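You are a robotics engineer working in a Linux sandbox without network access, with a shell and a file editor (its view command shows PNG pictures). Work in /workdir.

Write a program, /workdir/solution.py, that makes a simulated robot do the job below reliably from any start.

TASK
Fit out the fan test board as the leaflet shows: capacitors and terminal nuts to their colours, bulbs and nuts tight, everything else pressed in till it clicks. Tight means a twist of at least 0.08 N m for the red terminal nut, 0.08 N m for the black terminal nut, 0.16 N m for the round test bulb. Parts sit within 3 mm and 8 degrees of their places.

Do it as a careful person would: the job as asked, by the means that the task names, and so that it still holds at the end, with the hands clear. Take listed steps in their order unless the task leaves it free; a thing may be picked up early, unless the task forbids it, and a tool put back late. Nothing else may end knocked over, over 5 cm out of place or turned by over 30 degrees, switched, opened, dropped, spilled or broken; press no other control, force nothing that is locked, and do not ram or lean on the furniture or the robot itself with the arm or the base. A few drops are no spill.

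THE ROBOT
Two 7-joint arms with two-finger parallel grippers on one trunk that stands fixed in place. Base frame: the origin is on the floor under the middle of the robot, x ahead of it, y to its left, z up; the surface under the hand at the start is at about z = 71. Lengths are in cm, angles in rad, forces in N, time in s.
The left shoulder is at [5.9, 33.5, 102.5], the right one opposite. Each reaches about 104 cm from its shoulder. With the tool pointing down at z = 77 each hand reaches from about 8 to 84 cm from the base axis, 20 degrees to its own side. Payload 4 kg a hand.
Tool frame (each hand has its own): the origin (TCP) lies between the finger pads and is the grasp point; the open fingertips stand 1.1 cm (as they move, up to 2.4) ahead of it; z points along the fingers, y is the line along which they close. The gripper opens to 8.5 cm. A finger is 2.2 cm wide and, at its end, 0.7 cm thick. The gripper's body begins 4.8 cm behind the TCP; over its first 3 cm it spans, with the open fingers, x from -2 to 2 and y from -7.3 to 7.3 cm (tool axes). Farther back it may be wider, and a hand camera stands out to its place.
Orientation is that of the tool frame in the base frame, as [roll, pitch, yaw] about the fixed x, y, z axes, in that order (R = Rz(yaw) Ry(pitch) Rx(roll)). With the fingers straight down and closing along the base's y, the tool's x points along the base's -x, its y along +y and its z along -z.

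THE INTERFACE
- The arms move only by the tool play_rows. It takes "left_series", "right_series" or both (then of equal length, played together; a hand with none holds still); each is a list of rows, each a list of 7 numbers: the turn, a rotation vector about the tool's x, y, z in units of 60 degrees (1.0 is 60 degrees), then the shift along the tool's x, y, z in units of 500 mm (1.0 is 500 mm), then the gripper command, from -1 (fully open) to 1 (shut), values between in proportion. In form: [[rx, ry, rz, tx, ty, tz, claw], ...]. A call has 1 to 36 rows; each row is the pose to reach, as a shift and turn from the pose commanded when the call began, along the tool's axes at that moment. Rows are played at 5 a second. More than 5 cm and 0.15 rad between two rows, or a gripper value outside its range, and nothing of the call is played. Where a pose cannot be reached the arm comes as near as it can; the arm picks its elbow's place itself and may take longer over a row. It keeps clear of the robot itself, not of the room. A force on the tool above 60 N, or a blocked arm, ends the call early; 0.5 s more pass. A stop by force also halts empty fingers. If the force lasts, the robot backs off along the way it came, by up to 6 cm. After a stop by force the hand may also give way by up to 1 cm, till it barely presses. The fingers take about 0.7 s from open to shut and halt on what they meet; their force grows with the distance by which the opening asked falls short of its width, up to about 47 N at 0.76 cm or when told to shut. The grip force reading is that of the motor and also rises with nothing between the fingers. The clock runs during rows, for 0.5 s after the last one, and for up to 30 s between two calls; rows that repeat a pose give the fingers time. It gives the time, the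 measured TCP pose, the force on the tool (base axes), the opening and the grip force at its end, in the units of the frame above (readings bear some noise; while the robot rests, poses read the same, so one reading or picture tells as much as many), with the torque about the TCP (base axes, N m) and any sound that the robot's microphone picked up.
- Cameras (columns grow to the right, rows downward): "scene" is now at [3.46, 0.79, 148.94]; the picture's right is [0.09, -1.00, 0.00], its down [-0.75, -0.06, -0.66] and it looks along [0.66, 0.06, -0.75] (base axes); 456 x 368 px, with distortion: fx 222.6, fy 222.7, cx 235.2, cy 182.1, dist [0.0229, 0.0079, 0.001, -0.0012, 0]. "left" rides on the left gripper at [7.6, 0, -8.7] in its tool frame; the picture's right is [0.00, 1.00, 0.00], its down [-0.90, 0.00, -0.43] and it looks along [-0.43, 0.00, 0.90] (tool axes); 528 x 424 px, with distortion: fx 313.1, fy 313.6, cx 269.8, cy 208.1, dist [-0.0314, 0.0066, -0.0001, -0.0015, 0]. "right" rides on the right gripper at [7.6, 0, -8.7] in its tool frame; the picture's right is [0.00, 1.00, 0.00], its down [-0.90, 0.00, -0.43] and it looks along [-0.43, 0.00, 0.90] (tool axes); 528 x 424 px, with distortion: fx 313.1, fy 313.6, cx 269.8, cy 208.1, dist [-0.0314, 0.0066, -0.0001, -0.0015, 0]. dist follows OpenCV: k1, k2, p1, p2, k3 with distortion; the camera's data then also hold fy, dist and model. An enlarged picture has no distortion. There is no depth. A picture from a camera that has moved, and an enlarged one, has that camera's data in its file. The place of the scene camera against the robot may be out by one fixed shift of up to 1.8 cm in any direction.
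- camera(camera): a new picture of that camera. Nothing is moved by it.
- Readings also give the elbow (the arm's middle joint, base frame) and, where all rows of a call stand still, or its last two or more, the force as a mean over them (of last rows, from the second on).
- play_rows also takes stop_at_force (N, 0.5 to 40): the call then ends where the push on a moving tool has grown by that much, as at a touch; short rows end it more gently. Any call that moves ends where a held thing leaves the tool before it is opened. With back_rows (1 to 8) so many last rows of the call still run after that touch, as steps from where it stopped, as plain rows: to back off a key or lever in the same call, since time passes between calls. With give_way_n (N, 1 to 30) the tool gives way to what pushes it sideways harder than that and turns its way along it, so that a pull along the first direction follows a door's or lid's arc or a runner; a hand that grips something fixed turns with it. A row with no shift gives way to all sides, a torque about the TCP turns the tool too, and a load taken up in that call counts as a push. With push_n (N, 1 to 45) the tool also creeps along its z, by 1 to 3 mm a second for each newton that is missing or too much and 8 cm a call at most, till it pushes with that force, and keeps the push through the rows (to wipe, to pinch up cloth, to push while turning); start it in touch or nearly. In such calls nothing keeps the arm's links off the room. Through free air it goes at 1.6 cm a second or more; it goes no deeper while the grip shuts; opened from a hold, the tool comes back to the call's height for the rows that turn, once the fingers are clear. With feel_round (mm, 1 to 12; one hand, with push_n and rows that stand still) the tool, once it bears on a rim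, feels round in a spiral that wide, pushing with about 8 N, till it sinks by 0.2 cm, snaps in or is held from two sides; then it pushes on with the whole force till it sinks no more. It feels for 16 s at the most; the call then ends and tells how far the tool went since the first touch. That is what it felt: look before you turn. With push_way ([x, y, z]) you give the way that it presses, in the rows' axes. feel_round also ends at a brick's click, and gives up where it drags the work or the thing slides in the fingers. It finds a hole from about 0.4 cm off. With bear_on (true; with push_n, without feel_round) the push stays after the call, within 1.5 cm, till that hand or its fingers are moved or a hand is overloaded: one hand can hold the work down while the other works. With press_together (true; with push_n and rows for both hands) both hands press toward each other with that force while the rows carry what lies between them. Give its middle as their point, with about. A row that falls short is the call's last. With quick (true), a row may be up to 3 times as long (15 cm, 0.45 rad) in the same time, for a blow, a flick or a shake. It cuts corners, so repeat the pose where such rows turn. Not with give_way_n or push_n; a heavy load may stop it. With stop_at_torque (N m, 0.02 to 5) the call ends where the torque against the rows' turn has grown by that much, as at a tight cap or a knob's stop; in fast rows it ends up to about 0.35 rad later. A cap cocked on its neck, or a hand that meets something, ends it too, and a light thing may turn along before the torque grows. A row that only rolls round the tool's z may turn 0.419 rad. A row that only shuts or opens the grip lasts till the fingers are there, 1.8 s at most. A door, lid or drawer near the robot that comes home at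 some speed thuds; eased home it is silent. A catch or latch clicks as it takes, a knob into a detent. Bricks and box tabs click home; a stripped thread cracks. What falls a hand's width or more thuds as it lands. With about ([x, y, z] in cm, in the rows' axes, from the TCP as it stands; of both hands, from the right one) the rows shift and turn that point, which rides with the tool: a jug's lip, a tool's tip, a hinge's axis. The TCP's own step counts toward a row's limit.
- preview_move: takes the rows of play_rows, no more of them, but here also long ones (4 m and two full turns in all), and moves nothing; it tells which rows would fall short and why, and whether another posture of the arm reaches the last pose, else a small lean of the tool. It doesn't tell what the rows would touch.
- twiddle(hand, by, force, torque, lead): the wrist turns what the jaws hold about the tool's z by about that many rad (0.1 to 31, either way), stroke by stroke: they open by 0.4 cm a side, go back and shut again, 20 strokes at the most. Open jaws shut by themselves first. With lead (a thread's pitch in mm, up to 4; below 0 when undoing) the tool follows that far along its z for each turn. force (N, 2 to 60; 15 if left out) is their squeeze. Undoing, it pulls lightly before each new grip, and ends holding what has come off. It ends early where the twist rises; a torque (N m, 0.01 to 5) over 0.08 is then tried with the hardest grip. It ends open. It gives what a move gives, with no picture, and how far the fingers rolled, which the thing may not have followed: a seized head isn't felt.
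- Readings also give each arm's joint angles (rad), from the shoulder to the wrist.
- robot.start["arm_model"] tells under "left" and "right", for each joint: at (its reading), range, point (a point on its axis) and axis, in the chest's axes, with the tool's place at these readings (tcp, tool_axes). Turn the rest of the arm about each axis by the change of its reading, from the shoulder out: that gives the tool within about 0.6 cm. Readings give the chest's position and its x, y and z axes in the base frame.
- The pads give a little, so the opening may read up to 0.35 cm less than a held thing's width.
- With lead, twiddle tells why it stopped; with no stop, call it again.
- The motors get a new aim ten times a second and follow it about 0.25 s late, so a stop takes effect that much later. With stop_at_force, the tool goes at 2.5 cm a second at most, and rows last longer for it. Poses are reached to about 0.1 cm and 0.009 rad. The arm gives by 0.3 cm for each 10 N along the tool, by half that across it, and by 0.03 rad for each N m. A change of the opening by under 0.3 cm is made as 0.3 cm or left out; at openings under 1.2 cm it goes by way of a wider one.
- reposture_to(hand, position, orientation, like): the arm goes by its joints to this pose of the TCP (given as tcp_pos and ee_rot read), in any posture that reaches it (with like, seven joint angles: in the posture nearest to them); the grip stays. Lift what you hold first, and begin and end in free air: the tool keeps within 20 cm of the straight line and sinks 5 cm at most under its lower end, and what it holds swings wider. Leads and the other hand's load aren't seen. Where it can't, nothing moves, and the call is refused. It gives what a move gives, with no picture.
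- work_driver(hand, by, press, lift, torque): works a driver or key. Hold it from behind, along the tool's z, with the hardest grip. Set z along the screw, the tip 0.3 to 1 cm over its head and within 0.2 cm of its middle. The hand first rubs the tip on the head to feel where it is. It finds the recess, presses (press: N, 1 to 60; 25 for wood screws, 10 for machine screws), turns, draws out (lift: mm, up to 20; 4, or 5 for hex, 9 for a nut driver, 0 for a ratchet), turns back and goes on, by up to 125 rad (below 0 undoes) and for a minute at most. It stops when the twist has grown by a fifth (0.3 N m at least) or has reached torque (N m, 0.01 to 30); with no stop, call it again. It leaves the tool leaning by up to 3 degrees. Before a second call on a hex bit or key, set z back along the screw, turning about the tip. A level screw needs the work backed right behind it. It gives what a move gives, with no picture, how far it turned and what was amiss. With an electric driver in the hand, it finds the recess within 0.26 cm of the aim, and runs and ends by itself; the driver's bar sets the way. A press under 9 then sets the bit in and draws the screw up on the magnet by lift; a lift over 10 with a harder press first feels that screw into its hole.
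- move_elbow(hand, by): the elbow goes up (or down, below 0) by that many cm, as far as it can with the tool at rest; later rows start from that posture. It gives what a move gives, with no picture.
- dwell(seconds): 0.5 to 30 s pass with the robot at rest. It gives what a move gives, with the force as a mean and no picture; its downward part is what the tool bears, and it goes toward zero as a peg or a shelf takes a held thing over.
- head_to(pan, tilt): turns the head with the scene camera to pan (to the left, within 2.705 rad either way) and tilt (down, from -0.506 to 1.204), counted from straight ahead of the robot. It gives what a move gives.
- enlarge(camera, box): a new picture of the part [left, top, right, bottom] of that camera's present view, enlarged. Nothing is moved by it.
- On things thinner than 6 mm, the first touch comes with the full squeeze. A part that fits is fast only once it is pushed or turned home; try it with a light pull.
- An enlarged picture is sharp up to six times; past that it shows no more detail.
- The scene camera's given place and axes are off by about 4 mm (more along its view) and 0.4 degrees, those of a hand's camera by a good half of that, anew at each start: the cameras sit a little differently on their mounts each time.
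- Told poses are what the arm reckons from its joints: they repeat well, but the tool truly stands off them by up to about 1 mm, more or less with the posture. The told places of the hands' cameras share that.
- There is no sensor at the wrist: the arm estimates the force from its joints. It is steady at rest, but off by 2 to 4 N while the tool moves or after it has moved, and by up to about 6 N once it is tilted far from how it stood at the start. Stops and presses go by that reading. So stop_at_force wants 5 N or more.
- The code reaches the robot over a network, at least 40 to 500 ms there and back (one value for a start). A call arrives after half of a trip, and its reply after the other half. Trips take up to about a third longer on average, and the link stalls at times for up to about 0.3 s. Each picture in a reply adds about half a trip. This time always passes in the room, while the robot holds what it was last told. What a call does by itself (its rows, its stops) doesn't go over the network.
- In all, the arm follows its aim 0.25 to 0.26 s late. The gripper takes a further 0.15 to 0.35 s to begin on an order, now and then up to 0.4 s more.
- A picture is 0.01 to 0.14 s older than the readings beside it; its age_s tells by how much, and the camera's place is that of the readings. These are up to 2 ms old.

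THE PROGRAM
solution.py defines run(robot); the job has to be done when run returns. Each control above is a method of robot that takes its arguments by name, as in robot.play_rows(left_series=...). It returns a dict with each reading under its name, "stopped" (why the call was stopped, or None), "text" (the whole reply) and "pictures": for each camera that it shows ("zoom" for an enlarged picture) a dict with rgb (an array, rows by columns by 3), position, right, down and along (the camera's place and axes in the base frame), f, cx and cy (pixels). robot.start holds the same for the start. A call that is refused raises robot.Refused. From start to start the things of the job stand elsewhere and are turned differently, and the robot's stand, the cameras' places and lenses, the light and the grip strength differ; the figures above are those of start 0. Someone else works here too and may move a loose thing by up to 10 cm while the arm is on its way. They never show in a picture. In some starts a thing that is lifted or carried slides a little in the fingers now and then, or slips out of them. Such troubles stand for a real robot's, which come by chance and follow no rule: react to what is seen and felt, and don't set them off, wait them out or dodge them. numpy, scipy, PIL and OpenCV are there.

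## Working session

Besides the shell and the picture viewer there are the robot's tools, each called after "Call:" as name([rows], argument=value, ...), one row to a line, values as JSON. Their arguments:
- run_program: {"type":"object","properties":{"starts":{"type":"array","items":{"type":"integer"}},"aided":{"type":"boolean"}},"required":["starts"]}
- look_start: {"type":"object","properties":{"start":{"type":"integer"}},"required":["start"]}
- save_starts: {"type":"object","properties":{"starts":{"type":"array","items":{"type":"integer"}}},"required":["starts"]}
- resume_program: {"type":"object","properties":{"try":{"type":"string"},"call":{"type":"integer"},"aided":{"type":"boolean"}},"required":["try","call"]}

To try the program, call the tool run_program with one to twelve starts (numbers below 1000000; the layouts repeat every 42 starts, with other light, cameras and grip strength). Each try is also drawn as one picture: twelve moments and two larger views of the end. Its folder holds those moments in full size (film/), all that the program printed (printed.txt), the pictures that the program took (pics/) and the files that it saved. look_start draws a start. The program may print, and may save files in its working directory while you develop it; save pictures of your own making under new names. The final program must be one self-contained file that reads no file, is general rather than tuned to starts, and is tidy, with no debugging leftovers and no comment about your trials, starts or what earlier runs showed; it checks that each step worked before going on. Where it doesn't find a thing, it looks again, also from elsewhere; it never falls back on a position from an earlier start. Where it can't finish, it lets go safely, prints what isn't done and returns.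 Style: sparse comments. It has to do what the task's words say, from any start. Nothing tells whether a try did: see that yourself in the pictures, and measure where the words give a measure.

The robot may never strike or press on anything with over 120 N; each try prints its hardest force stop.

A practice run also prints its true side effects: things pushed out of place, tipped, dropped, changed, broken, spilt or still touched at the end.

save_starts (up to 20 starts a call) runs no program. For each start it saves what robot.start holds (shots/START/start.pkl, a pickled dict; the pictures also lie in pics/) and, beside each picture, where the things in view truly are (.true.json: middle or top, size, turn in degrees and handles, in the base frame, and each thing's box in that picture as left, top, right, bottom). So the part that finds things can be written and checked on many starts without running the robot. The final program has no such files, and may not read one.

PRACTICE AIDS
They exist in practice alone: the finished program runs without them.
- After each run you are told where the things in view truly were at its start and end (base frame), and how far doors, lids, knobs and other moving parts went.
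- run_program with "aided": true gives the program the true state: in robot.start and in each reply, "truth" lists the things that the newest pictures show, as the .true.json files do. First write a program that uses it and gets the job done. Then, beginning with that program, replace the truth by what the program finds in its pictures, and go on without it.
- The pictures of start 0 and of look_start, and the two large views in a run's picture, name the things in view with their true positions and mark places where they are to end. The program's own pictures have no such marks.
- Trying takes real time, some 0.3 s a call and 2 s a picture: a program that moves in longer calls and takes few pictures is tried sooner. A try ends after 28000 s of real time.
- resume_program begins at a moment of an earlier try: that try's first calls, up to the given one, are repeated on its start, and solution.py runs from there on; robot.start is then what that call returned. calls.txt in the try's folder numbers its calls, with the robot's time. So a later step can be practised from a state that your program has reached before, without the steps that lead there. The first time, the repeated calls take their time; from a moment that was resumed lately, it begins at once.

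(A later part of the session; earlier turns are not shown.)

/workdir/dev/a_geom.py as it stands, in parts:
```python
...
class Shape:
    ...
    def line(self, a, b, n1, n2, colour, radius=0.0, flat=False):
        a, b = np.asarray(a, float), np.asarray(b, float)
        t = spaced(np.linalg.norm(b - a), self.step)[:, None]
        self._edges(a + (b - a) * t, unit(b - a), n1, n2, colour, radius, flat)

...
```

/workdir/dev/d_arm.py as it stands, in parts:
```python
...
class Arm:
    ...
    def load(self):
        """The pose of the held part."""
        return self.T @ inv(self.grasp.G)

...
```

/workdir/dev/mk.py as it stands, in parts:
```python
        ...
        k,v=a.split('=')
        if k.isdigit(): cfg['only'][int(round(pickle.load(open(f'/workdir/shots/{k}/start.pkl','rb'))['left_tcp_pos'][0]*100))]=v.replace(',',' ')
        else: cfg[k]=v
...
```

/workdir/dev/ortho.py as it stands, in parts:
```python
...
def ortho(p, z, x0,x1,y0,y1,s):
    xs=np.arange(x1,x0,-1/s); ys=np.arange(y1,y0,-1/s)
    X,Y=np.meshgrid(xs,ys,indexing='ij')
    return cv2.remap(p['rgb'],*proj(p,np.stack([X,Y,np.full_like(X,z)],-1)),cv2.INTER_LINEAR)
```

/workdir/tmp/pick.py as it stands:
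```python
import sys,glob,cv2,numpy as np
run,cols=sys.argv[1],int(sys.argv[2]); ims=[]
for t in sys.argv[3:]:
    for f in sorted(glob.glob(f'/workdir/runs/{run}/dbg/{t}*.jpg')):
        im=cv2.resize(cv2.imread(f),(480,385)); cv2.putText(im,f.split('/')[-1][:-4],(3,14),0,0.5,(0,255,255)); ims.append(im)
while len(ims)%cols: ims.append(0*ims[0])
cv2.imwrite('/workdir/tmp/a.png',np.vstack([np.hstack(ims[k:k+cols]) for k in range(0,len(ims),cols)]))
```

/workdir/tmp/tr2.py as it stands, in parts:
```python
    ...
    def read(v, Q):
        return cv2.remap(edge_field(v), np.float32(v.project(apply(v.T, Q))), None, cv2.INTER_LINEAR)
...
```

View /workdir/tmp/a.png

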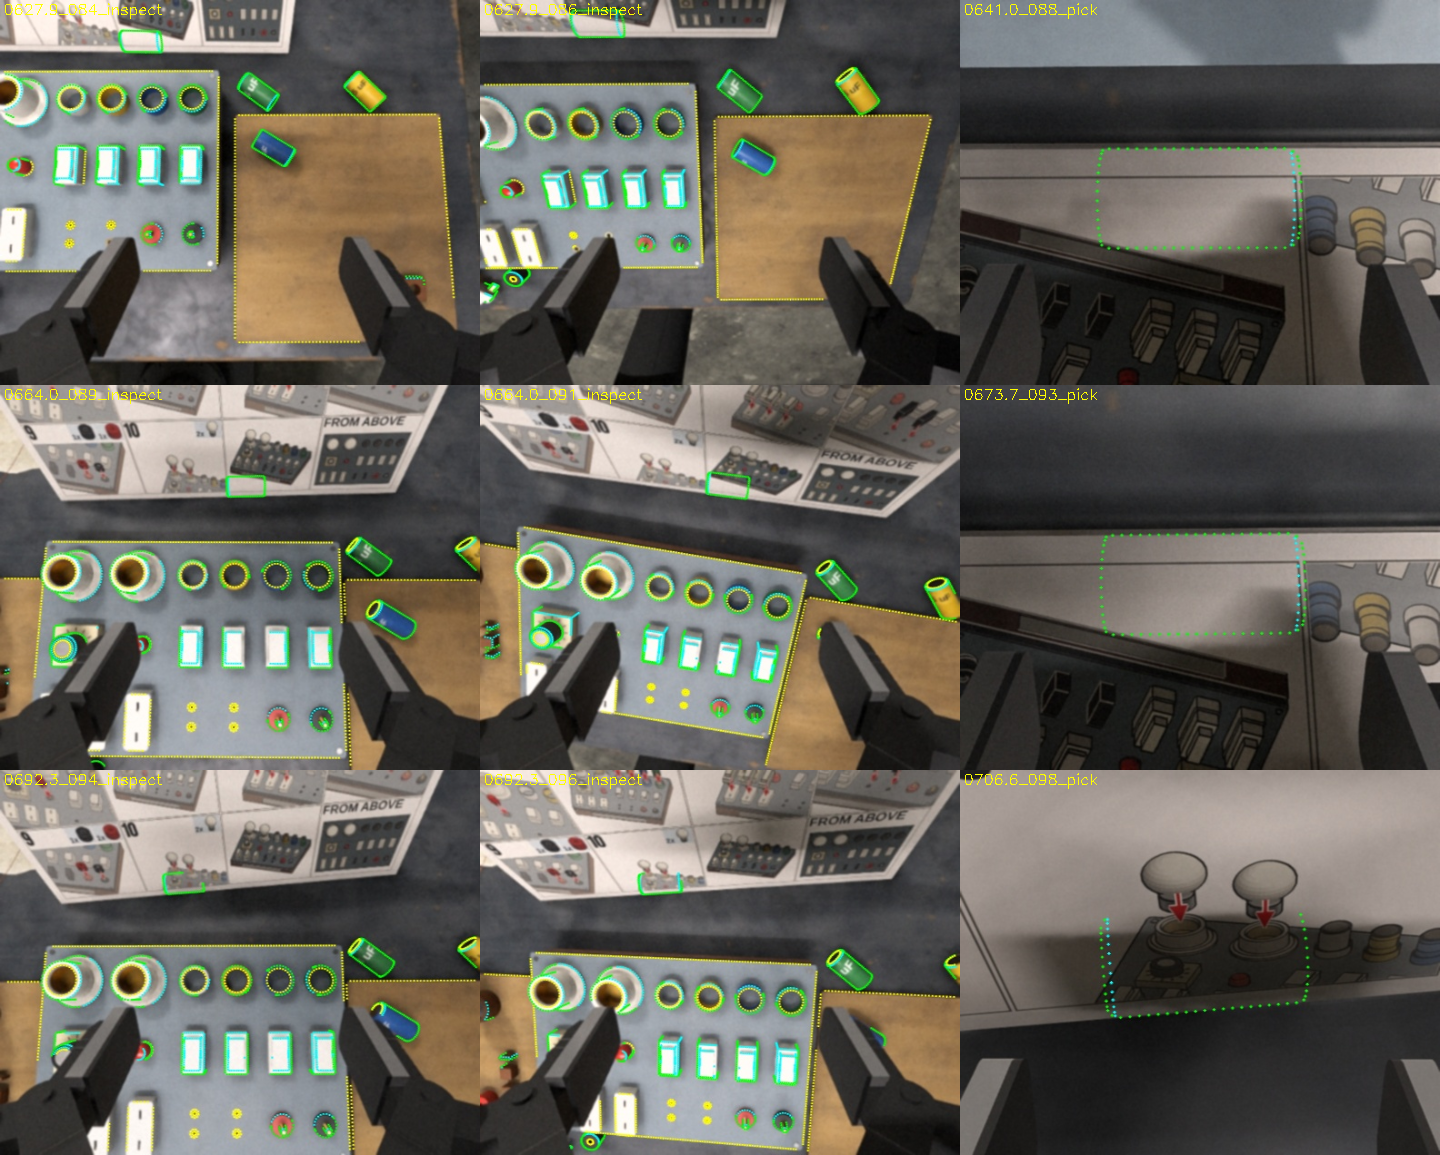

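```bash
cd /workdir && ls runs/029_start140/dbg | awk -F_ '$1>95 && $1<215' | grep jpg | tr '\n' ' '; awk '$1>92 && $1<204' runs/029_start140/mycalls.txt | cut -c1-170; python3 tmp/pick.py 029_start140 3 0041.1_002 0041.1_003 0041.1_005 $(ls runs/029_start140/dbg | awk -F_ '$1>95 && $1<131' | grep jpg | cut -c1-10) 0190.5 0201.6
```

```text
0095.8_008_survey.jpg 0095.8_009_survey.jpg 0095.8_010_survey.jpg 0095.8_011_survey.jpg 0095.8_012_survey.jpg 0095.8_013_survey.jpg 0095.8_014_survey.jpg 0123.9_015_pick.jpg 0130.2_016_hand.jpg 0134.9_017_hand.jpg 0144.5_018_taker.jpg 0158.1_019_hand.jpg 0165.0_020_hand.jpg 0165.0_021_board.jpg 0166.9_022_hand.jpg 0166.9_023_board.jpg 0190.5_024_pick.jpg 0201.6_025_inspect.jpg 0201.6_026_inspect.jpg 0201.6_027_inspect.jpg 0201.6_028_inspect.jpg 0213.2_029_pick.jpg    93.8 play_rows {'left_series': 24} p [52.74, -4.98, 97.64] F [-0.2, 0.2, -1.8] M [0.06, -0.03, 0.16] w 8.51 0.0 q [1.061, 0.705, 0.463, 1.155, -0.005, 1.213, -1.986]  
   95.8 play_rows {'left_series': 6} p [57.51, -4.24, 85.64] F [-0.6, -0.3, -1.4] M [0.07, 0.0, 0.07] w 8.51 0.1 q [0.833, 0.904, 0.367, 1.101, -0.227, 1.108, -1.976]  
  119.9 play_rows {'left_series': 18} p [36.0, 48.09, 101.94] F [0.9, -0.7, -2.4] M [0.19, 0.15, -0.07] w 8.51 0.0 q [-0.442, 0.099, 0.033, 1.845, -0.005, 1.196, 0.473]  
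  123.9 play_rows {'right_series': 14} p [57.6, -36.22, 80.08] F [-0.8, 0.9, -2.1] M [0.06, -0.17, 0.17] w 5.04 0.0 q [0.091, 0.836, 0.494, 1.546, -0.693, 1.025, -0.806] 
  125.4 play_rows {'right_series': 3} p [57.35, -35.11, 77.21] F [1.7, 0.4, 1.5] M [-0.07, 0.22, 0.21] w 5.04 0.1 q [0.105, 0.874, 0.469, 1.576, -0.719, 0.955, -0.787]  
  126.4 play_rows {'right_series': 2, 'stop_at_force': 8} p [57.52, -35.01, 76.45] F [0.3, -0.4, 1.5] M [0.05, 0.13, 0.14] w 5.04 0.0 q [0.103, 0.894, 0.466, 1.562, -0.72
  128.5 play_rows {'right_series': 7, 'stop_at_force': 8} p [57.49, -35.1, 74.63] F [1.2, 0.9, 2.5] M [-0.15, 0.31, 0.25] w 5.04 0.1 q [0.093, 0.923, 0.449, 1.569, -0.738
  130.2 play_rows {'right_series': 1} p [57.51, -35.1, 74.67] F [1.2, 0.9, 2.5] M [-0.16, 0.33, 0.24] w 4.0 45.8 q [0.093, 0.923, 0.449, 1.569, -0.738, 0.922, -0.773]  
  132.1 play_rows {'right_series': 4} p [57.46, -35.11, 76.84] F [-0.3, -0.7, -3.7] M [0.39, -0.06, -0.14] w 4.0 46.1 q [0.101, 0.885, 0.466, 1.564, -0.714, 0.96, -0.796]
  134.9 play_rows {'right_series': 9} p [58.89, -25.6, 80.37] F [2.0, 0.6, 1.6] M [-0.08, 0.01, 0.17] w 4.0 44.8 q [-0.173, 1.166, 0.241, 1.157, -0.958, 1.602, -1.028]  
  140.8 play_rows {'left_series': 20} p [61.47, -12.01, 88.35] F [-0.3, 1.6, -1.9] M [-0.38, 0.15, -0.08] w 3.17 0.0 q [0.187, 1.143, -0.347, 0.944, -0.723, 1.127, -0.152
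  144.5 play_rows {'left_series': 4, 'stop_at_force': 10} p [60.07, -18.16, 83.64] F [0.2, 2.9, -1.6] M [-0.38, 0.18, 0.19] w 3.17 0.1 q [0.284, 1.234, -0.354, 0.902, -0.
  146.7 play_rows {'left_series': 7, 'stop_at_force': 8} p [59.53, -20.67, 82.15] F [2.0, 3.3, -2.2] M [-0.51, 0.33, -0.05] w 3.17 0.0 q [0.328, 1.267, -0.356, 0.871, -0.
  148.8 play_rows {'left_series': 7, 'stop_at_force': 8} p [59.09, -22.22, 80.85] F [1.3, 2.9, -1.2] M [-0.31, 0.17, -0.03] w 3.17 0.0 q [0.354, 1.297, -0.356, 0.846, -0.
  150.0 play_rows {'left_series': 1} p [59.09, -22.25, 80.84] F [0.1, 2.3, -0.9] M [-0.11, 0.18, -0.03] w 2.24 46.3 q [0.353, 1.292, -0.358, 0.859, -0.75, 0.955, -0.168] 
  151.2 play_rows {'right_series': 1} p [58.9, -25.64, 80.4] F [1.8, 1.3, 1.2] M [0.08, -0.02, 0.2] w 4.88 0.0 q [-0.173, 1.164, 0.241, 1.157, -0.958, 1.602, -1.028]  
  153.6 play_rows {'right_series': 9} p [60.9, -33.6, 86.2] F [2.7, 2.2, -0.6] M [0.09, 0.15, 0.23] w 4.88 0.1 q [-0.295, 1.171, 0.257, 0.911, -0.911, 1.815, -1.134]  
  158.1 play_rows {'right_series': 19} p [36.06, -47.83, 102.1] F [0.8, 3.0, -1.7] M [-0.37, 0.11, -0.01] w 4.88 0.0 q [-0.361, 0.099, 0.108, 1.84, -0.005, 1.206, 0.466] 
  165.0 play_rows {'left_series': 29} p [60.59, -1.47, 81.85] F [-0.3, 0.0, -1.7] M [0.11, -0.06, 0.06] w 2.21 45.6 q [0.386, 1.066, -0.471, 0.925, 0.429, 1.241, 2.365]  
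  166.9 play_rows {'left_series': 4, 'stop_at_force': 8} p [60.52, -1.43, 80.18] F [-0.3, -0.5, -1.1] M [0.01, 0.04, 0.1] w 2.21 45.6 q [0.384, 1.084, -0.466, 0.946, 0.43
  168.3 play_rows {'left_series': 1} p [60.53, -1.38, 79.99] F [-0.4, -1.0, -1.4] M [0.21, -0.04, 0.07] w 2.21 46.4 q [0.387, 1.089, -0.464, 0.941, 0.44, 1.211, 2.363]  
  169.1 play_rows {'left_series': 1} p [60.56, -1.48, 79.64] F [-0.1, -0.6, -1.4] M [0.17, 0.03, 0.13] w 2.21 45.7 q [0.389, 1.101, -0.464, 0.925, 0.435, 1.22, 2.361]  
  172.2 play_rows {'left_series': 13, 'stop_at_force': 8} p [60.52, -1.35, 78.82] F [0.3, -0.7, -0.8] M [0.26, 0.01, 0.15] w 2.21 46.0 q [0.386, 1.105, -0.463, 0.948, 0.4
  174.4 play_rows {'left_series': 8, 'push_n': 26, 'push_way': [-0.02, -0.01, 1.0], 'give_way_n': 3} p [60.53, -1.39, 78.23] F [-2.1, 1.7, 24.3] M [0.32, 0.39, 0.08] w 2.
  176.6 play_rows {'left_series': 8, 'push_n': 3, 'push_way': [-0.01, -0.0, 1.0], 'give_way_n': 3} p [60.52, -1.38, 78.23] F [2.3, -2.0, 3.0] M [0.19, 0.14, 0.1] w 2.21 4
  178.2 play_rows {'left_series': 1} p [60.52, -1.38, 78.22] F [0.8, -1.2, -0.6] M [0.13, 0.02, 0.11] w 2.88 0.1 q [0.382, 1.107, -0.463, 0.965, 0.445, 1.164, 2.354]  
  179.7 play_rows {'left_series': 4} p [60.39, -1.24, 80.08] F [0.1, -1.3, -2.0] M [0.17, 0.03, 0.08] w 2.88 0.1 q [0.379, 1.079, -0.469, 0.965, 0.44, 1.192, 2.358]  
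  186.9 play_rows {'left_series': 28} p [36.08, 48.14, 101.86] F [-0.1, -1.6, -2.1] M [0.21, 0.0, 0.14] w 2.88 0.1 q [-0.41, 0.105, 0.066, 1.84, -0.009, 1.199, 0.48]  
  190.5 play_rows {'right_series': 15} p [61.1, -28.35, 79.71] F [-0.8, -1.4, -0.7] M [0.2, -0.2, 0.09] w 4.88 0.1 q [0.272, 0.848, 0.335, 1.438, -0.312, 0.909, -1.522]  
  194.5 play_rows {'right_series': 12} p [48.17, -23.55, 95.66] F [-1.5, -0.9, -1.6] M [0.0, -0.43, 0.33] w 8.51 0.1 q [0.941, 0.199, 0.555, 2.138, 0.503, 0.494, -1.724] 
  197.7 play_rows {'right_series': 10} p [53.19, -34.78, 96.31] F [-0.4, 1.0, 1.9] M [-0.14, -0.01, 0.07] w 8.51 0.0 q [-0.705, 0.4, -0.614, 1.812, -0.115, 0.756, 0.141] 
  199.7 play_rows {'right_series': 5} p [58.27, -27.88, 96.94] F [-0.9, 0.2, -1.9] M [0.01, -0.2, 0.1] w 8.51 0.2 q [-0.154, 0.546, -0.408, 1.424, 0.239, 1.127, -0.29]  
  201.6 play_rows {'right_series': 5} p [53.11, -20.99, 96.23] F [-1.4, -0.2, -2.5] M [-0.17, -0.47, 0.18] w 8.51 0.1 q [0.26, 0.419, -0.293, 1.71, 0.585, 0.983, -0.759] 
```

View /workdir/tmp/a.png

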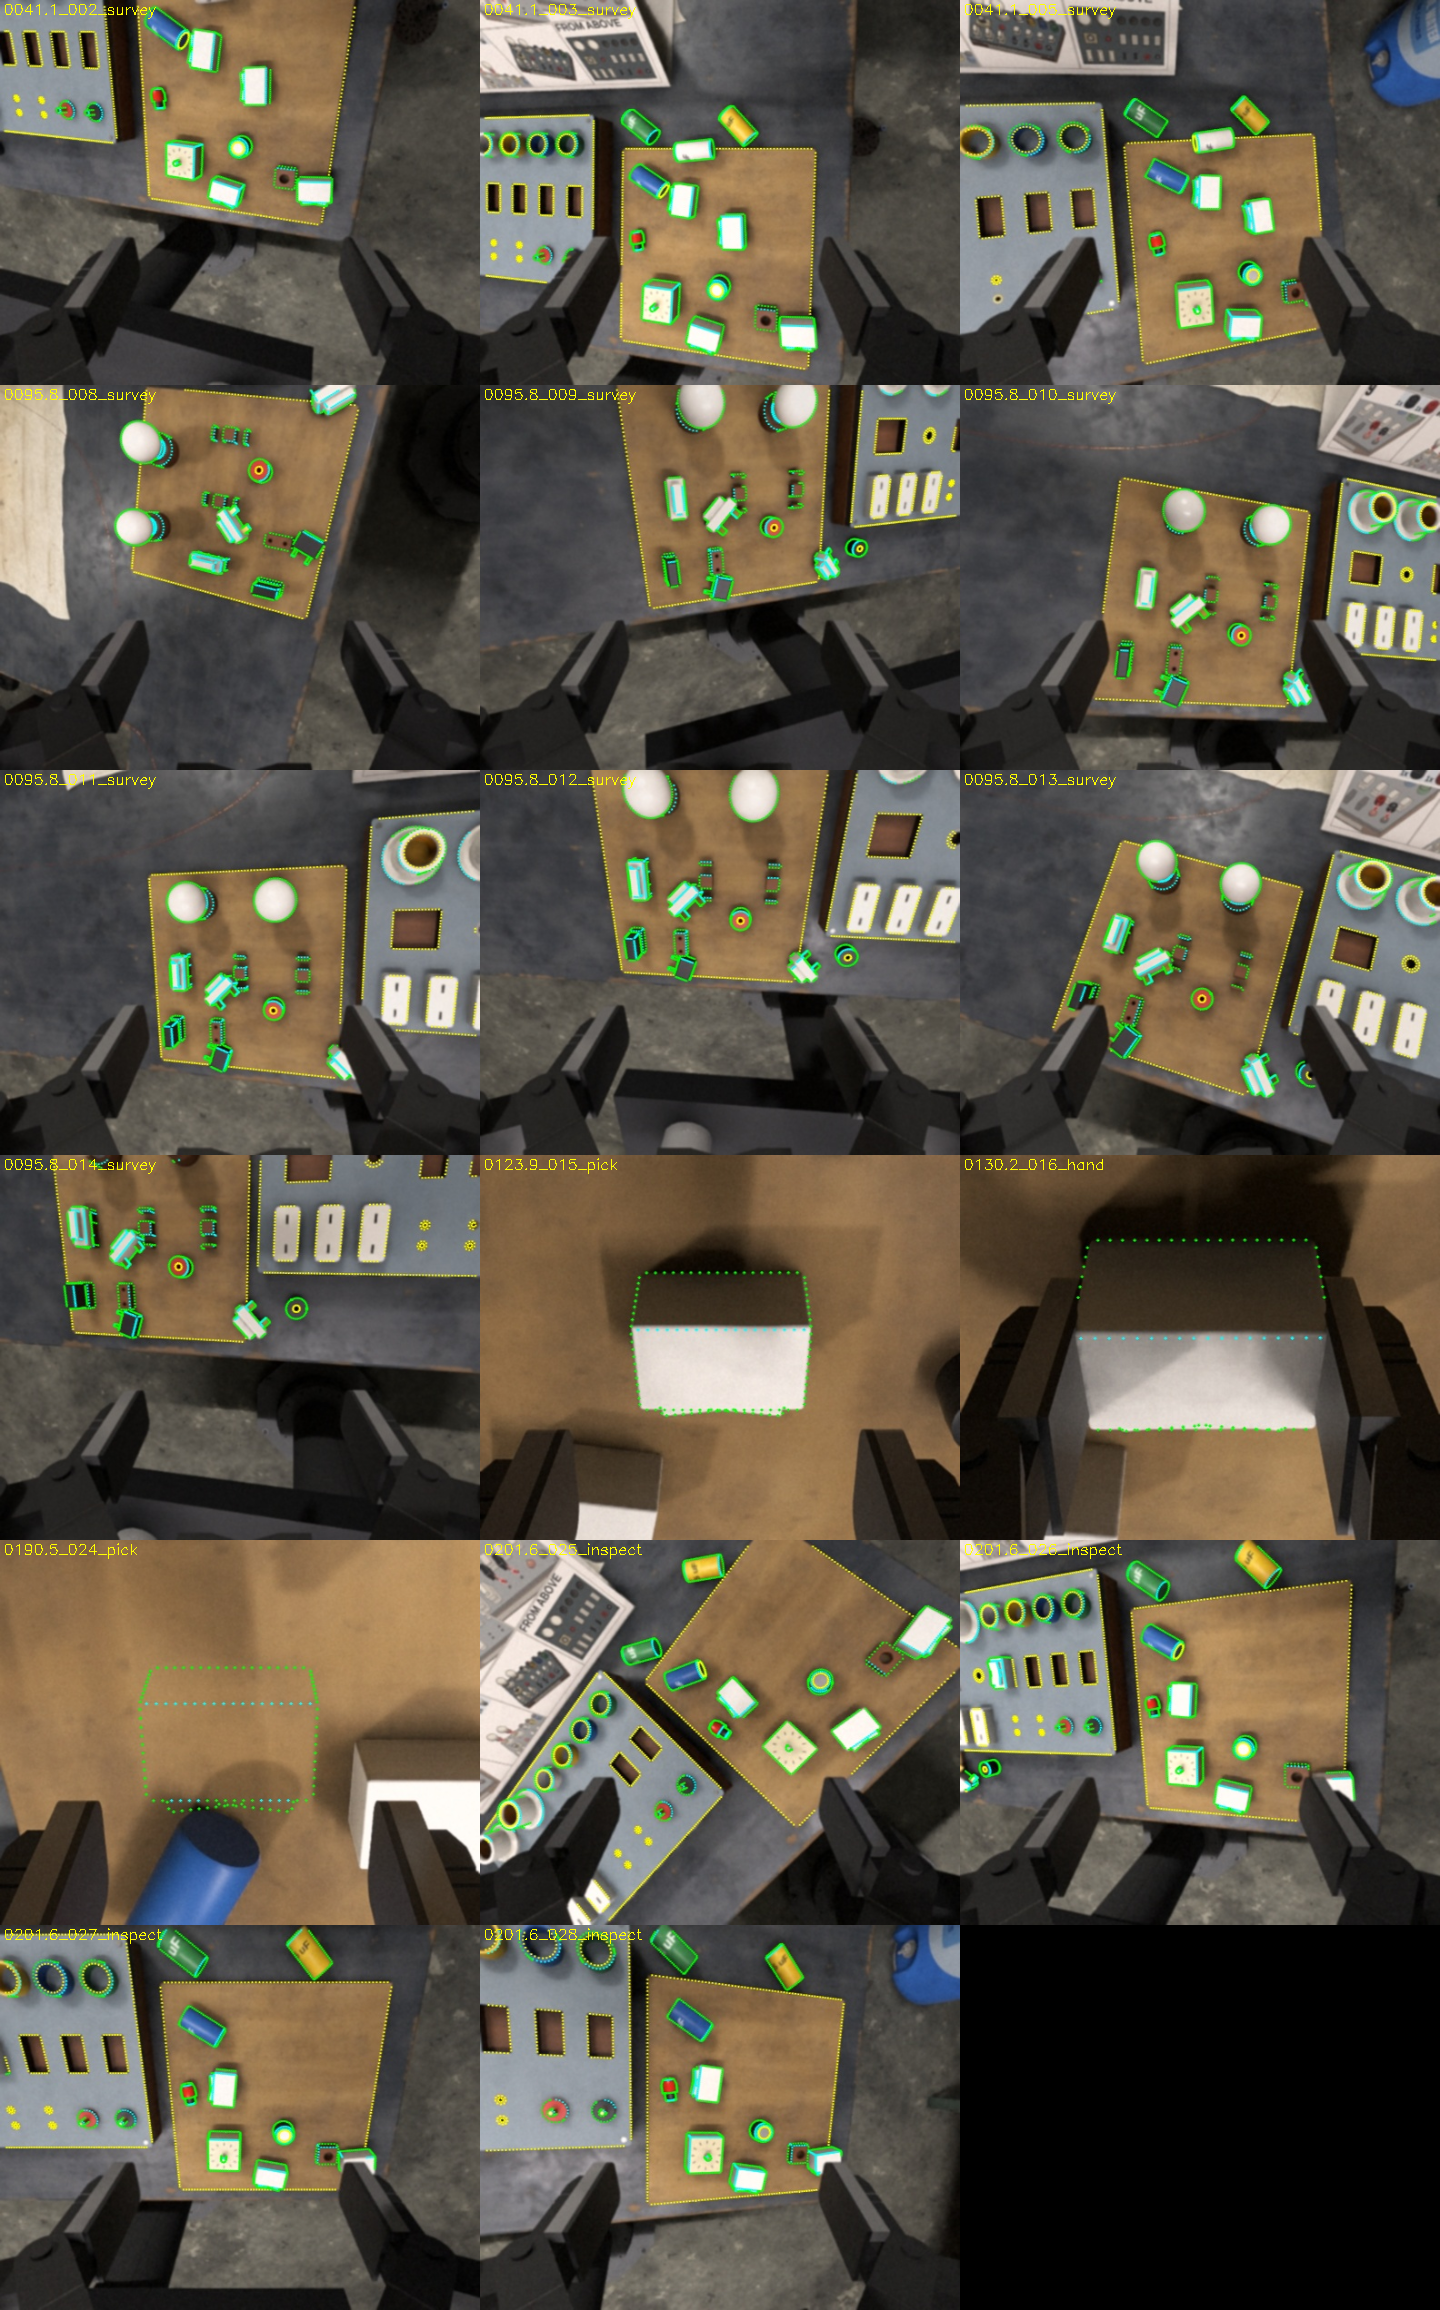

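```bash
cd /workdir && cat dev/off.py dev/ortho.py; ls shots | tr '\n' ' '; grep found runs/029_start140/log.txt | cut -c1-330; sed -n 1,200p dev/c_vision.py
```

```text
"""offline Fitter from a state file: F=fitter(start,'runs/.../stateNN.pkl')"""
import os; os.environ['PARTS']='a_geom b_models c_vision d_arm e_bench f_plan g_job'
exec(open('/workdir/dev/lib.py').read())
def note(*a): print(*a)
class FakeRobot:
    Refused=KeyError
    def __init__(s,k): s.start=pickle.load(open(f'/workdir/shots/{k%42}/start.pkl','rb'))
def fitter(k,path):
    f=Fitter(FakeRobot(k)); d,b=pickle.load(open(path,'rb')),f.bench
    b.board,b.origin,b.mats=d['board'],d['origin'],d['mats']
    for p,v in zip(b.parts,d['parts']): p.T,p.bay,p.last_seen,p.setbacks=v
    for j,(k,done) in zip(f.jobs,d['jobs']): j.part,j.done=None if k is None else b.parts[k],done
    return f
SH={k.name:k.shape for k in KINDS.values()}; SH.update(board=BOARD,leaflet=LEAFLET,**MATS)
def saved(path):
    d=pickle.load(open(path,'rb')); v=View.__new__(View); v.f,v.centre,v.T=d['f'],d['centre'],d['T']; v.rgb=np.float32(cv2.imdecode(d['png'],1)); v.size=np.array(v.rgb.shape[1::-1])
    v.blinds=[(SH[s] if isinstance(s,str) else hand_shape(s),T) for s,T in d['blinds']]
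    return v,d['items'],[(SH[s],T) for s,T in d['others']]
import pickle, numpy as np, cv2
def proj(p,P):
    P=P-p['position']
    c=np.stack([P@p['right'],P@p['down'],P@p['along']],-1)
    u=c[...,0]/c[...,2]; v=c[...,1]/c[...,2]
    if 'dist' in p:
        k1,k2,p1,p2,k3=p['dist']; r2=u*u+v*v; d=1+k1*r2+k2*r2*r2
        u,v=u*d+2*p1*u*v+p2*(r2+2*u*u), v*d+p1*(r2+2*v*v)+2*p2*u*v
    return (u*p['f']+p['cx']).astype('f4'),(v*p.get('fy',p['f'])+p['cy']).astype('f4')
def ortho(p, z, x0,x1,y0,y1,s):
    xs=np.arange(x1,x0,-1/s); ys=np.arange(y1,y0,-1/s)
    X,Y=np.meshgrid(xs,ys,indexing='ij')
    return cv2.remap(p['rgb'],*proj(p,np.stack([X,Y,np.full_like(X,z)],-1)),cv2.INTER_LINEAR)
0 1 10 11 110 12 13 14 15 16 17 18 19 2 20 21 22 23 24 25 26 27 28 29 3 30 31 4 5 6 68 7 8 9    41.1 found rocke[ 45.7 -42.8  72.9]0.73 rocke[ 57.4 -34.5  72.9]0.65 rocke[ 61.  -28.   72.9]0.64 rocke[ 43.8 -31.3  72.9]0.62 regul[ 47.7 -25.4  73.7]0.58 knob[ 50.2 -33.   72.8]0.69 lens[ 55.4 -21.6  72.6]0.45 white[ 67.3 -29.4  73. ]0.64 yello[ 70.5 -34.8  72.2]0.57 blue [ 63.3 -23.4  73. ]0.49 green[ 70.6 -21.6  72.1]0.56
   95.8 found fuse[52.3 32.1 72.9]0.62 fuse[54.7 37.5 73.6]0.61 fuse[43.7 16.1 72.5]0.59 link[46.2 39.  73.5]0.54 link[42.7 33.1 72.5]0.50 red n[50.1 25.1 72.5]0.56 black[45.4 10.5 71.7]0.34 bulb[63.9 34.5 75.4]0.69 bulb[63.8 24.5 75.4]0.66
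  892.5 no white capacitor is to be found
 2405.6 no white capacitor is to be found


# ---------------------------------------------------------------- vision

def colour_table():
    r, g, b = np.meshgrid(*[np.arange(4.0, 256, 8) + 10] * 3, indexing="ij")
    rg, gb, light = np.log(r / g).ravel(), np.log(g / b).ravel(), np.log((r + g + b) / 3).ravel()
    grain = 3 / np.exp(light) + 0.11 * ((np.maximum(r, g).ravel() - 238) / 16).clip(0, 1)
    table = []
    for u, v, su, sv, dark, bright in PALETTE.values():
        far = ((rg - u) / np.hypot(su, grain)) ** 2 + ((gb - v) / np.hypot(sv, grain)) ** 2
        beyond = np.maximum(np.log(dark + 10) - light, light - np.log(bright + 10)).clip(0) / 0.15
        table.append(1 / (1 + (far / 2.5) ** 2 + beyond ** 2))
    return np.array(table, np.float32)


LIKE = colour_table()
DEBUG = []  #D


def colour_index(rgb):
    k = np.minimum(rgb, 255).astype(np.int32) >> 3
    return (k[..., 0] << 10) + (k[..., 1] << 5) + k[..., 2]


def white_balance(rgb):
    """The gains that turn a picture's brightest unsaturated pixels white."""
    pixels = np.float32(rgb[rgb.max(2) < 250])
    light = np.log(pixels[pixels.sum(1) >= np.percentile(pixels.sum(1), 95)] + 1)
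    return np.exp((0.005, -0.01, 0) - np.median(light - light.mean(1, keepdims=True), 0))


class View:
    """An undistorted picture with its camera's pose and what stood before the lens."""

    def __init__(self, picture, T=None, balance=(1, 1, 1), blinds=()):
        self.f, self.centre = picture["f"], np.array([picture["cx"], picture["cy"]])
        self.T = told_pose(picture) if T is None else T
        self.blinds = list(blinds)
        rgb = picture["rgb"]
        if "dist" in picture:
            told, wanted = (np.c_[np.diag([self.f, fy, 1])[:, :2], [*self.centre, 1]] for fy in (picture["fy"], self.f))
            rgb = cv2.undistort(rgb, told, np.array(picture["dist"]), None, wanted)
        self.rgb = cv2.GaussianBlur(rgb.astype(np.float32) * np.float32(balance), (0, 0), 0.7)
        self.size = np.array(rgb.shape[1::-1])

    @property
    def eye(self):
        return self.T[:3, 3]

    def project(self, P):
        c = (P - self.eye) @ self.T[:3, :3]
        return c[..., :2] / np.maximum(c[..., 2:], 0.1) * self.f + self.centre

    def shows(self, uv, border=5):
        return ((uv > border) & (uv < self.size - border)).all(-1)

    def sample(self, uv):
        grid = np.float32(uv.reshape(len(uv), -1, 2))
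        return cv2.remap(self.rgb, grid, None, cv2.INTER_LINEAR, borderMode=cv2.BORDER_REPLICATE).reshape(
            *uv.shape[:-1], 3)

    def profiles(self, X, M, steps, apart):
        """The colours on three lines side by side through each point X along M, and the middle line's pixels."""
        uv = self.project(X)
        across = (self.project(X + 0.01 * M) - uv) * 100
        aside = (unit(across[:, ::-1] * [1, -1]) * apart)[:, None, None] * np.array([-1, 0, 1])[:, None, None]
        line = uv[:, None] + across[:, None] * steps[:, None]
        return self.sample(line[:, None] + aside), line

    def colours(self, P):
        return self.sample(self.project(P)) if len(P) else np.zeros((0, 3))

    def likeness(self, P, colour):
        return LIKE[colour, colour_index(self.colours(P))]

    def clear(self, P, others, margin=-0.08):
        """Which points are in the picture and hidden by none of the other things."""
        seen = self.shows(self.project(P))
        for shape, T in [*self.blinds, *others]:
            back = inv(T)
            seen[seen] = ~shape.hides(apply(back, P[seen]), apply(back, self.eye), margin)
        return seen


def told_pose(picture):
    return pose(turn(rotvec(np.stack([picture[k] for k in ("right", "down", "along")], 1))), picture["position"])


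def in_line(shape, T, view, others):
    """Those of the other things that stand near the line of sight."""
    to = apply(T, shape.middle) - view.eye
    return [(s, U) for s, U in others if U is not T
            and np.linalg.norm(np.cross(apply(U, s.middle) - view.eye, unit(to))) < s.reach + shape.reach]


def open_edges(shape, T, view, others, every):
    """Caps the edges' roles: at 0 where they are hidden, at a crease where a white part lies behind its own outline."""
    eye = apply(inv(T), view.eye)
    P, M, role, colour = shape.contour(eye, every)
    seen = role > 0
    lifted = P[seen] + M[seen] * 0.04 * (role[seen] == 3)[:, None] + unit(eye - P[seen]) * 0.15
    seen[seen] = ~shape.hides(lifted, eye) & view.clear(apply(T, lifted), others)
    inner = seen & (role == 3) & (colour == COLOURS.index("white")) & (shape.reach < 5)
    inner[inner] = shape.hides(2 * (P + 0.15 * M)[inner] - eye, eye)
    return 3 * seen - 2 * inner


def find_edges(view, X, M, role, colour, span):
    """For each model edge point, how far out along its normal the picture's edge lies, and how sure that is."""
    pixel = np.linalg.norm(X - view.eye, axis=1).mean() / view.f
    n = int(np.clip(span / pixel, 3, 12))
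    step = max(pixel, span / n)
    s = np.arange(-n - 3, n + 4) * step
    lines, line = view.profiles(X, M, s, 1.5 * step / pixel)
    profile = lines.mean(1)
    rise = np.linalg.norm(profile[:, 2:] - profile[:, :-2], axis=-1)
    a, b, c = rise[:, 1:-3], rise[:, 2:-2], rise[:, 3:-1]
    like = LIKE[colour[:, None], colour_index(profile)]
    inner, outer = np.maximum(like[:, :-6], like[:, 1:-5]), np.minimum(like[:, 6:], like[:, 5:-1])
    tint = (0.15 + 0.85 * inner) * np.where(role[:, None] == 1, 0.15 + 0.85 * outer,
                                            1 - 0.5 * outer * (colour[:, None] > 0))
    contrast = b / (profile[:, 3:-3].mean(-1) + 30)
    worth = ((b >= c) & (b > a)) * tint * ((contrast - 0.03) / 0.15).clip(0, 1)
    k = (worth * contrast ** 0.3 * np.exp(-0.5 * (s[3:-3] / (0.7 * span + 0.5 * pixel)) ** 2)).argmax(1)
    i = np.arange(len(X))
    offset = s[3:-3][k] + step * (0.5 * (a - c)[i, k] / np.minimum((a - 2 * b + c)[i, k], -1e-6)).clip(-1, 1)
    return offset, worth[i, k] * view.shows(line[i, k + 3]), pixel


def belief(shift_by, turn_by, axes=np.eye(3)):
    """The information matrix of a pose known to within these shifts and turns about the given axes."""
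    info = np.zeros((6, 6))
    for k, spread in ((0, shift_by), (3, turn_by)):
        info[k:k + 3, k:k + 3] = axes / (np.ones(3) * spread) ** 2 @ axes.T
    return info


def fit(shape, T, views, spans, info, others=(), every=1, play=0.04, mount=None):
    """Moves the shape onto the pictures' edges. With mount, the cameras' common error is solved for too."""
    first, nudges = T, np.zeros((len(views), 2))
    others = [in_line(shape, T, v, others) for v in views]
    size, drift = 12 + 2 * len(views), np.zeros(6)
    for n, span in enumerate(spans):
        if n % 3 == 0:
            seen = [open_edges(shape, T, v, o, every) for v, o in zip(views, others)]
        centre, rows = apply(T, shape.middle), [np.zeros((0, size + 3))]
        for k, view in enumerate(views):
            U = moved(T, view.T[:3, :2] @ nudges[k])
            P, M, role, colour = shape.contour(apply(inv(U), view.eye), every)
            role = np.minimum(role, seen[k])
            use = role > 0
            if use.sum() < 3:
                continue
            X, M, axes = apply(U, P[use]), M[use] @ T[:3, :3].T, view.T[:3, :3]
            offset, worth, pixel = find_edges(view, X, M, role[use], colour[use], span)
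            row = np.zeros((len(X), size + 3))
            row[:, :3], row[:, 3:6] = M, np.cross(X - centre, M)
            row[:, 6:9], row[:, 9:12] = -M @ axes, -np.cross(X - view.eye, M) @ axes
            row[:, 12 + 2 * k:14 + 2 * k] = M @ axes[:, :2]
            row[:, -3], row[:, -1] = offset, 0.3 * span + 0.5 * pixel
            row[:, -2] = worth * np.where(role[use] == 1, 0.3, 1) * every / (pixel + 0.04 + 0.3 * span) ** 2
            rows.append(row)
        rows = np.vstack(rows)
        J, (offset, worth, scale) = rows[:, :size], rows[:, size:].T
        prior = np.diag(np.r_[np.zeros(6), np.full(6, 1e12 if mount is None else 0), np.full(size - 12, play ** -2)])
        prior[:6, :6] = info
        prior[6:12, 6:12] += 0 if mount is None else mount
        pull = -prior @ np.r_[centre - apply(first, shape.middle), rotvec(T[:3, :3] @ first[:3, :3].T), drift,
                              nudges.ravel()]
        d, weight = np.zeros(size), worth
        for _ in range(4):
            d = np.linalg.solve(J.T @ (J * weight[:, None]) + prior, J.T @ (weight * offset) + pull)
            weight = worth / (1 + ((offset - J @ d) / scale) ** 2) ** 2
        T = pose(turn(d[3:6]), centre + d[:3]) @ moved(T, -centre)
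        nudges += d[12:].reshape(-1, 2)
        if mount is not None:
            drift += d[6:12]
            for view in views:
                view.T = view.T @ pose(turn(d[9:12]), d[6:9])
    return T


def judge(shape, T, views, others=(), colour=None):
    """How well the pictures bear out the shape at this pose, from 0 to 1."""
    edge, skin, spill = np.zeros((3, 2)) + [0, 2]
    for view in views:
        near, eye = in_line(shape, T, view, others), apply(inv(T), view.eye)
        P, M, role, hue = shape.contour(eye)
        role = np.minimum(role, open_edges(shape, T, view, near, 1))
        if np.count_nonzero(role) < 3:
            continue
        P, M, role, hue = (a[role > 0] for a in (P, M, role, hue))
        X, M = apply(T, P), M @ T[:3, :3].T
        offset, worth, pixel = find_edges(view, X, M, role, hue, 0.12)
        weight = np.where(role == 1, 0.15, 1)
        edge += weight @ (worth ** 0.5 * np.exp(-(offset / (0.07 + 0.6 * pixel)) ** 2)), weight.sum()
        beside = (X + M * (0.15 + 2 * pixel))[(role == 3) & (hue == colour)]
        beside = beside[view.clear(beside, near)]
        spill += view.likeness(beside, colour).sum(), len(beside)
```

```bash
cd /workdir && cat > tmp/leaf.py <<'EOF'
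import pickle,json,glob,numpy as np,cv2
exec(open('/workdir/dev/ortho.py').read())
ims=[]
for k in range(32):
    s=pickle.load(open(f'/workdir/shots/{k}/start.pkl','rb')); p=s['pictures']['scene']
    t=json.load(open(glob.glob(f'/workdir/shots/{k}/pics/*scene.true.json')[0]))
    th=t if isinstance(t,list) else t.get('things',t)
    b=[x for x in th if 'board' in x['name']][0]; bx,by=b['middle'][:2]
    im=ortho({kk:(np.array(v) if kk in('position','right','down','along') else v) for kk,v in p.items()},71,bx-25,bx+50,by-60,by+55,2.6).copy()
    for x in (15,20): cv2.line(im,(0,int((50-x)*2.6)),(30,int((50-x)*2.6)),(255,0,0)); cv2.line(im,(250,int((50-x)*2.6)),(299,int((50-x)*2.6)),(255,0,0))
    cv2.putText(im,str(k),(3,12),0,0.45,(255,255,0)); ims.append(im[...,::-1])
cv2.imwrite('/workdir/tmp/a.png',np.vstack([np.hstack(ims[k:k+4]) for k in range(0,32,4)]))
EOF
python3 tmp/leaf.py; sed -n 200,361p dev/c_vision.py
```

```text
        spill += view.likeness(beside, colour).sum(), len(beside)
        P, hue = shape.skin[:, :3], shape.skin[:, 6].astype(int)
        facing = (unit(eye - P) * shape.skin[:, 3:6]).sum(1)
        use = (facing > 0.15) & ~shape.hides(P + unit(eye - P) * 0.1, eye) & view.clear(apply(T, P), near)
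        weight = (facing * shape.skin[:, 7])[use]
        skin += weight @ view.likeness(apply(T, P[use]), hue[use]), weight.sum()
    DEBUG[:] = edge[0] / edge[1], skin[0] / skin[1], spill[0] / spill[1], edge[1]  #D
    return edge[0] / (edge[1] + 3) * skin[0] / skin[1] * (1 - 0.3 * spill[0] / spill[1])


def support(shape, T, view, others, doubt=1.0, leeway=0.05):
    """Whatever the colours: the length of the shape's edges that a close picture shows, less what it lacks."""
    P, M, role, _ = shape.contour(apply(inv(T), view.eye))
    role = np.minimum(role, open_edges(shape, T, view, in_line(shape, T, view, others), 1))
    if np.count_nonzero(role) < 3:
        return -99.0
    X, M, role = apply(T, P[role > 0]), M[role > 0] @ T[:3, :3].T, role[role > 0]
    pixel = np.linalg.norm(X - view.eye, axis=1).mean() / view.f
    s = np.arange(-6, 7) * max(pixel, 0.02)
    lines = view.profiles(X, M, s, 2.5 * s[7] / pixel)[0]
    profile = lines.mean(1)
    rise = np.linalg.norm(profile[:, 2:] - profile[:, :-2], axis=-1)
    peak, astray = rise[:, 1:-1], 1.2 * np.linalg.norm(lines[:, 2, 2:-2] - lines[:, 0, 2:-2], axis=-1)
    found = ((peak >= rise[:, 2:]) & (peak > rise[:, :-2])) * peak ** 2 / (peak ** 2 + astray ** 2 + 1e-9)
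    found *= ((peak / (profile[:, 2:-2].mean(-1) + 30) - 0.012) / 0.06).clip(0, 1) * np.exp(-(s[2:-2] / leeway) ** 2)
    gain, loss = np.array([(0, 0), (1, 0.05), (3.8, 1.6), (2.9, 1.4)])[role].T
    return shape.step * np.where(np.abs(M @ view.T[:3, 0]) > 0.8, 0.5, 1) @ (gain * found.max(1) - doubt * loss)


def slopes(image):
    """Per pixel, the squared strength of the edge, and its direction as a vector at twice the angle."""
    gx, gy = (cv2.Sobel(image, cv2.CV_32F, *d, scale=0.25) for d in ((1, 0), (0, 1)))
    xx, xy, yy = (gx * gx).sum(2), (gx * gy).sum(2), (gy * gy).sum(2)
    return xx + yy, np.dstack([xx - yy, 2 * xy])


def has_slid(shape, before, T, view):
    """Whether the edges of a held part, at T in the earlier picture, have shifted in the later one."""
    middle = apply(inv(before.T) @ T, shape.middle)
    cells = np.stack(np.meshgrid(np.arange(-150, 150), np.arange(-195, 195), 0), -1)[:, :, 0]
    plane, fields = middle + cells * shape.reach / 130, []
    for v in (before, view):
        strength, heading = slopes(cv2.GaussianBlur(np.log(v.sample(v.project(apply(v.T, plane))) + 20), (0, 0), 1.3))
        fields.append(heading / (strength[..., None] + 0.0016))
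    P = apply(before.T, plane[1::3, 1::3].reshape(-1, 3) * (1 + 1.5 / middle[2]))
    on_part = shape.hides(apply(inv(T), 2 * P - before.eye), apply(inv(T), before.eye), -0.07)
    on_part &= before.clear(P, [], -0.15)
    pattern = fields[0] * np.kron(on_part.reshape(130, 100), np.ones((3, 3), np.float32))[..., None]
    match = cv2.matchTemplate(fields[1], pattern[45:-45, 4:-4], cv2.TM_CCORR) / ((pattern ** 2).sum() + 1e-6)
    GATE[:] = match[44:47, 3:6].max(), match.max()  #D
    return match[44:47, 3:6].max() < max(0.91 * match.max(), 0.2)


GATE = []  #D


class Cues:
    """Maps of a picture for the search: one for each colour and one for each direction of edge."""

    PAD, BINS = 70, 8

    def __init__(self, view, slack):
        self.view = view
        layers = [LIKE[k, colour_index(view.rgb)] for k in range(len(COLOURS))]
        strength, heading = slopes(view.rgb)
        strength = ((np.sqrt(strength) / (view.rgb.mean(2) + 30) - 0.04) / 0.25).clip(0, 1)
        heading = 0.5 * np.arctan2(heading[..., 1], heading[..., 0])
        for k in range(self.BINS):
            layers.append(strength * np.cos(heading - np.float32(k * np.pi / self.BINS)) ** 8)
        free = np.ones(view.rgb.shape[:2], np.uint8)
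        for shape, T in view.blinds:
            for corners in shape.corners:
                if (apply(inv(view.T) @ T, corners)[:, 2] > 1).all():
                    cv2.fillConvexPoly(free, cv2.convexHull(np.int32(view.project(apply(T, corners)))), 0)
        self.free = np.pad(cv2.erode(free, np.ones((5, 5), np.uint8)), self.PAD) > 0
        self.maps = np.stack([np.where(self.free, np.pad(cv2.GaussianBlur(m, (0, 0), slack), self.PAD) * 255, 70)
                              .astype(np.uint8) for m in layers])

    def cells(self, P):
        uv = np.rint(self.view.project(P)).astype(int).clip(-self.PAD, self.view.size + self.PAD - 1) + self.PAD
        return uv[..., 1] * self.free.shape[1] + uv[..., 0]

    def probes(self, shape, R, centre, colour, every):
        """For the shape at centre in each turn R: cells to read, and their weights as edge, skin and surroundings."""
        view = self.view
        eye = (view.eye - centre) @ R + shape.middle
        P, M, role, hue = shape.contour(eye, every)
        skin = shape.skin[::(every + 1) // 2]
        facing = (unit(eye[:, None] - skin[:, :3]) * skin[:, 3:6]).sum(-1).clip(0) * (skin[:, 6] > 0) * skin[:, 7]
        X, beside, on = (centre + (Q - shape.middle) @ R.transpose(0, 2, 1) for Q in (P, P + 0.45 * M, skin[:, :3]))
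        d = view.project(beside) - view.project(X)
        heading = np.rint(np.arctan2(d[..., 1], d[..., 0]) / np.pi * self.BINS).astype(int) % self.BINS
        for Q, layer, weight in ((X, len(COLOURS) + heading, np.array([0, 0.2, 1, 1])[role]),
                                 (on, skin[:, 6].astype(int), facing), (beside, colour, (role == 3) * (hue == colour))):
            weight = np.float32(weight * view.shows(view.project(Q)))
            keep = np.argsort(-weight, 1)[:, :max(1, (weight > 0).sum(1).max())]
            yield (np.take_along_axis(a, keep, 1) for a in (self.cells(Q) + layer * self.free.size, weight))


def scan(shape, colour, R, centres, cues, every, gate=0.0):
    """Scores of the shape for each place of its middle and each turn."""
    scores = np.zeros((len(centres), len(R)), np.float32)
    cells = np.array([c.cells(centres) for c in cues], int)
    seen = np.array([c.free.take(k) for c, k in zip(cues, cells)])
    like = np.array([c.maps[colour].take(k) for c, k in zip(cues, cells)]) / 255
    likely = np.nonzero((like * seen).sum(0) > gate * np.maximum(seen.sum(0), min(2, len(cues))) - 1e-9)[0]
    tiles = (centres[likely, :2] // 6) @ [1, 1000]
    for tile in np.unique(tiles):
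        i = likely[tiles == tile]
        middle, sums = centres[i].mean(0), np.zeros((2, 3, len(i), len(R)), np.float32)
        for c, cell, counts in zip(cues, cells[:, i], seen[:, i] | (gate == 0)):
            if counts.any():
                for n, (probe, weight) in enumerate(c.probes(shape, R, middle, colour, every)):
                    found = c.maps.take((cell[counts] - c.cells(middle))[:, None, None] + probe, mode="clip")
                    sums[0, n, counts] += np.einsum("nkp,kp->nk", found, weight) / 255
                    sums[1, n, counts] += weight.sum(1)
        edge, skin, spill = sums[0] / (sums[1] + 3)
        scores[i] = edge * skin * (1 - 0.5 * spill)
    return scores


def grid(centre, radius, step):
    steps = np.arange(-radius, radius + 1e-6, step)
    return np.stack(np.meshgrid(steps, steps, 0), -1).reshape(-1, 3) + centre


def locate(shape, colour, T, views, radius, swivel, others=()):
    """Seeks a large level thing within radius and swivel of the pose T; gives its score and its pose."""
    colour, R = COLOURS.index(colour), about(EZ, np.arange(-swivel, swivel + 1, 3) * DEG) @ T[:3, :3]
    centres = grid(apply(T, shape.middle), radius, 0.8)
    scores = scan(shape, colour, R, centres, [Cues(v, 2.0) for v in views], 5)
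    found = []
    for _ in range(3 + swivel // 45):
        n, k = np.unravel_index(scores.argmax(), scores.shape)
        scores[np.linalg.norm(centres - centres[n], axis=1) < 2 + swivel / 45] *= R[:, 0] @ R[k, 0] < 0.8
        U = fit(shape, pose(R[k], centres[n] - R[k] @ shape.middle), views, (1.2, 1, 0.7, 0.5, 0.3, 0.2),
                belief((3, 3, 0.05), (0.001, 0.001, 0.1)), others, 2, 0.15)
        found.append((judge(shape, U, views, others, colour), U))
    RATIO[:] = sorted([(round(float(c), 2), round(float(np.arctan2(U[1, 0], U[0, 0]) / DEG))) for c, U in found], reverse=True)  #D
    return max(found, key=lambda f: f[0] + 0.015 * f[1][:3, 0] @ T[:3, 0])


def guesses(kind, places, cues, most):
    """The likeliest poses of a part. Places lists how it may rest, how that leans, and on which ground points."""
    shape, found = kind.shape, []
    for rest, lean, ground in places:
        on_axis = abs(rest[2, 2]) > 0.99
        R = lean @ yaws(360 if on_axis and kind.round else 12, 180 if on_axis else 360) @ rest
        centres = ground + lean[:, 2] * ((shape.middle - shape.points) @ rest[2]).max()
        scores = scan(shape, kind.colour, R, centres, cues, 3, 0.3)
        alike = np.einsum("aij,bij->ab", R, R) > 1 + 2 * np.cos(40 * DEG)
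        for _ in range(most):
            if scores.max(initial=0) < 0.03:
                break
            n, k = np.unravel_index(scores.argmax(), scores.shape)
            found.append((scores[n, k], pose(R[k], centres[n] - R[k] @ shape.middle)))
            scores[np.linalg.norm(centres - centres[n], axis=1) < 1.5] *= ~alike[k]
    best = []
    for _, T in sorted(found, key=lambda f: -f[0]):
        if len(best) < most and all(np.any(np.greater(kind.differ(T, U), (0.7, 0.2))) for U in best):
            best.append(T)
    return bestTraceback (most recent call last):
  File "/workdir/tmp/leaf.py", line 8, in <module>
    b=[x for x in th if 'board' in x['name']][0]; bx,by=b['middle'][:2]
                                                        ~^^^^^^^^^^
KeyError: 'middle'
```

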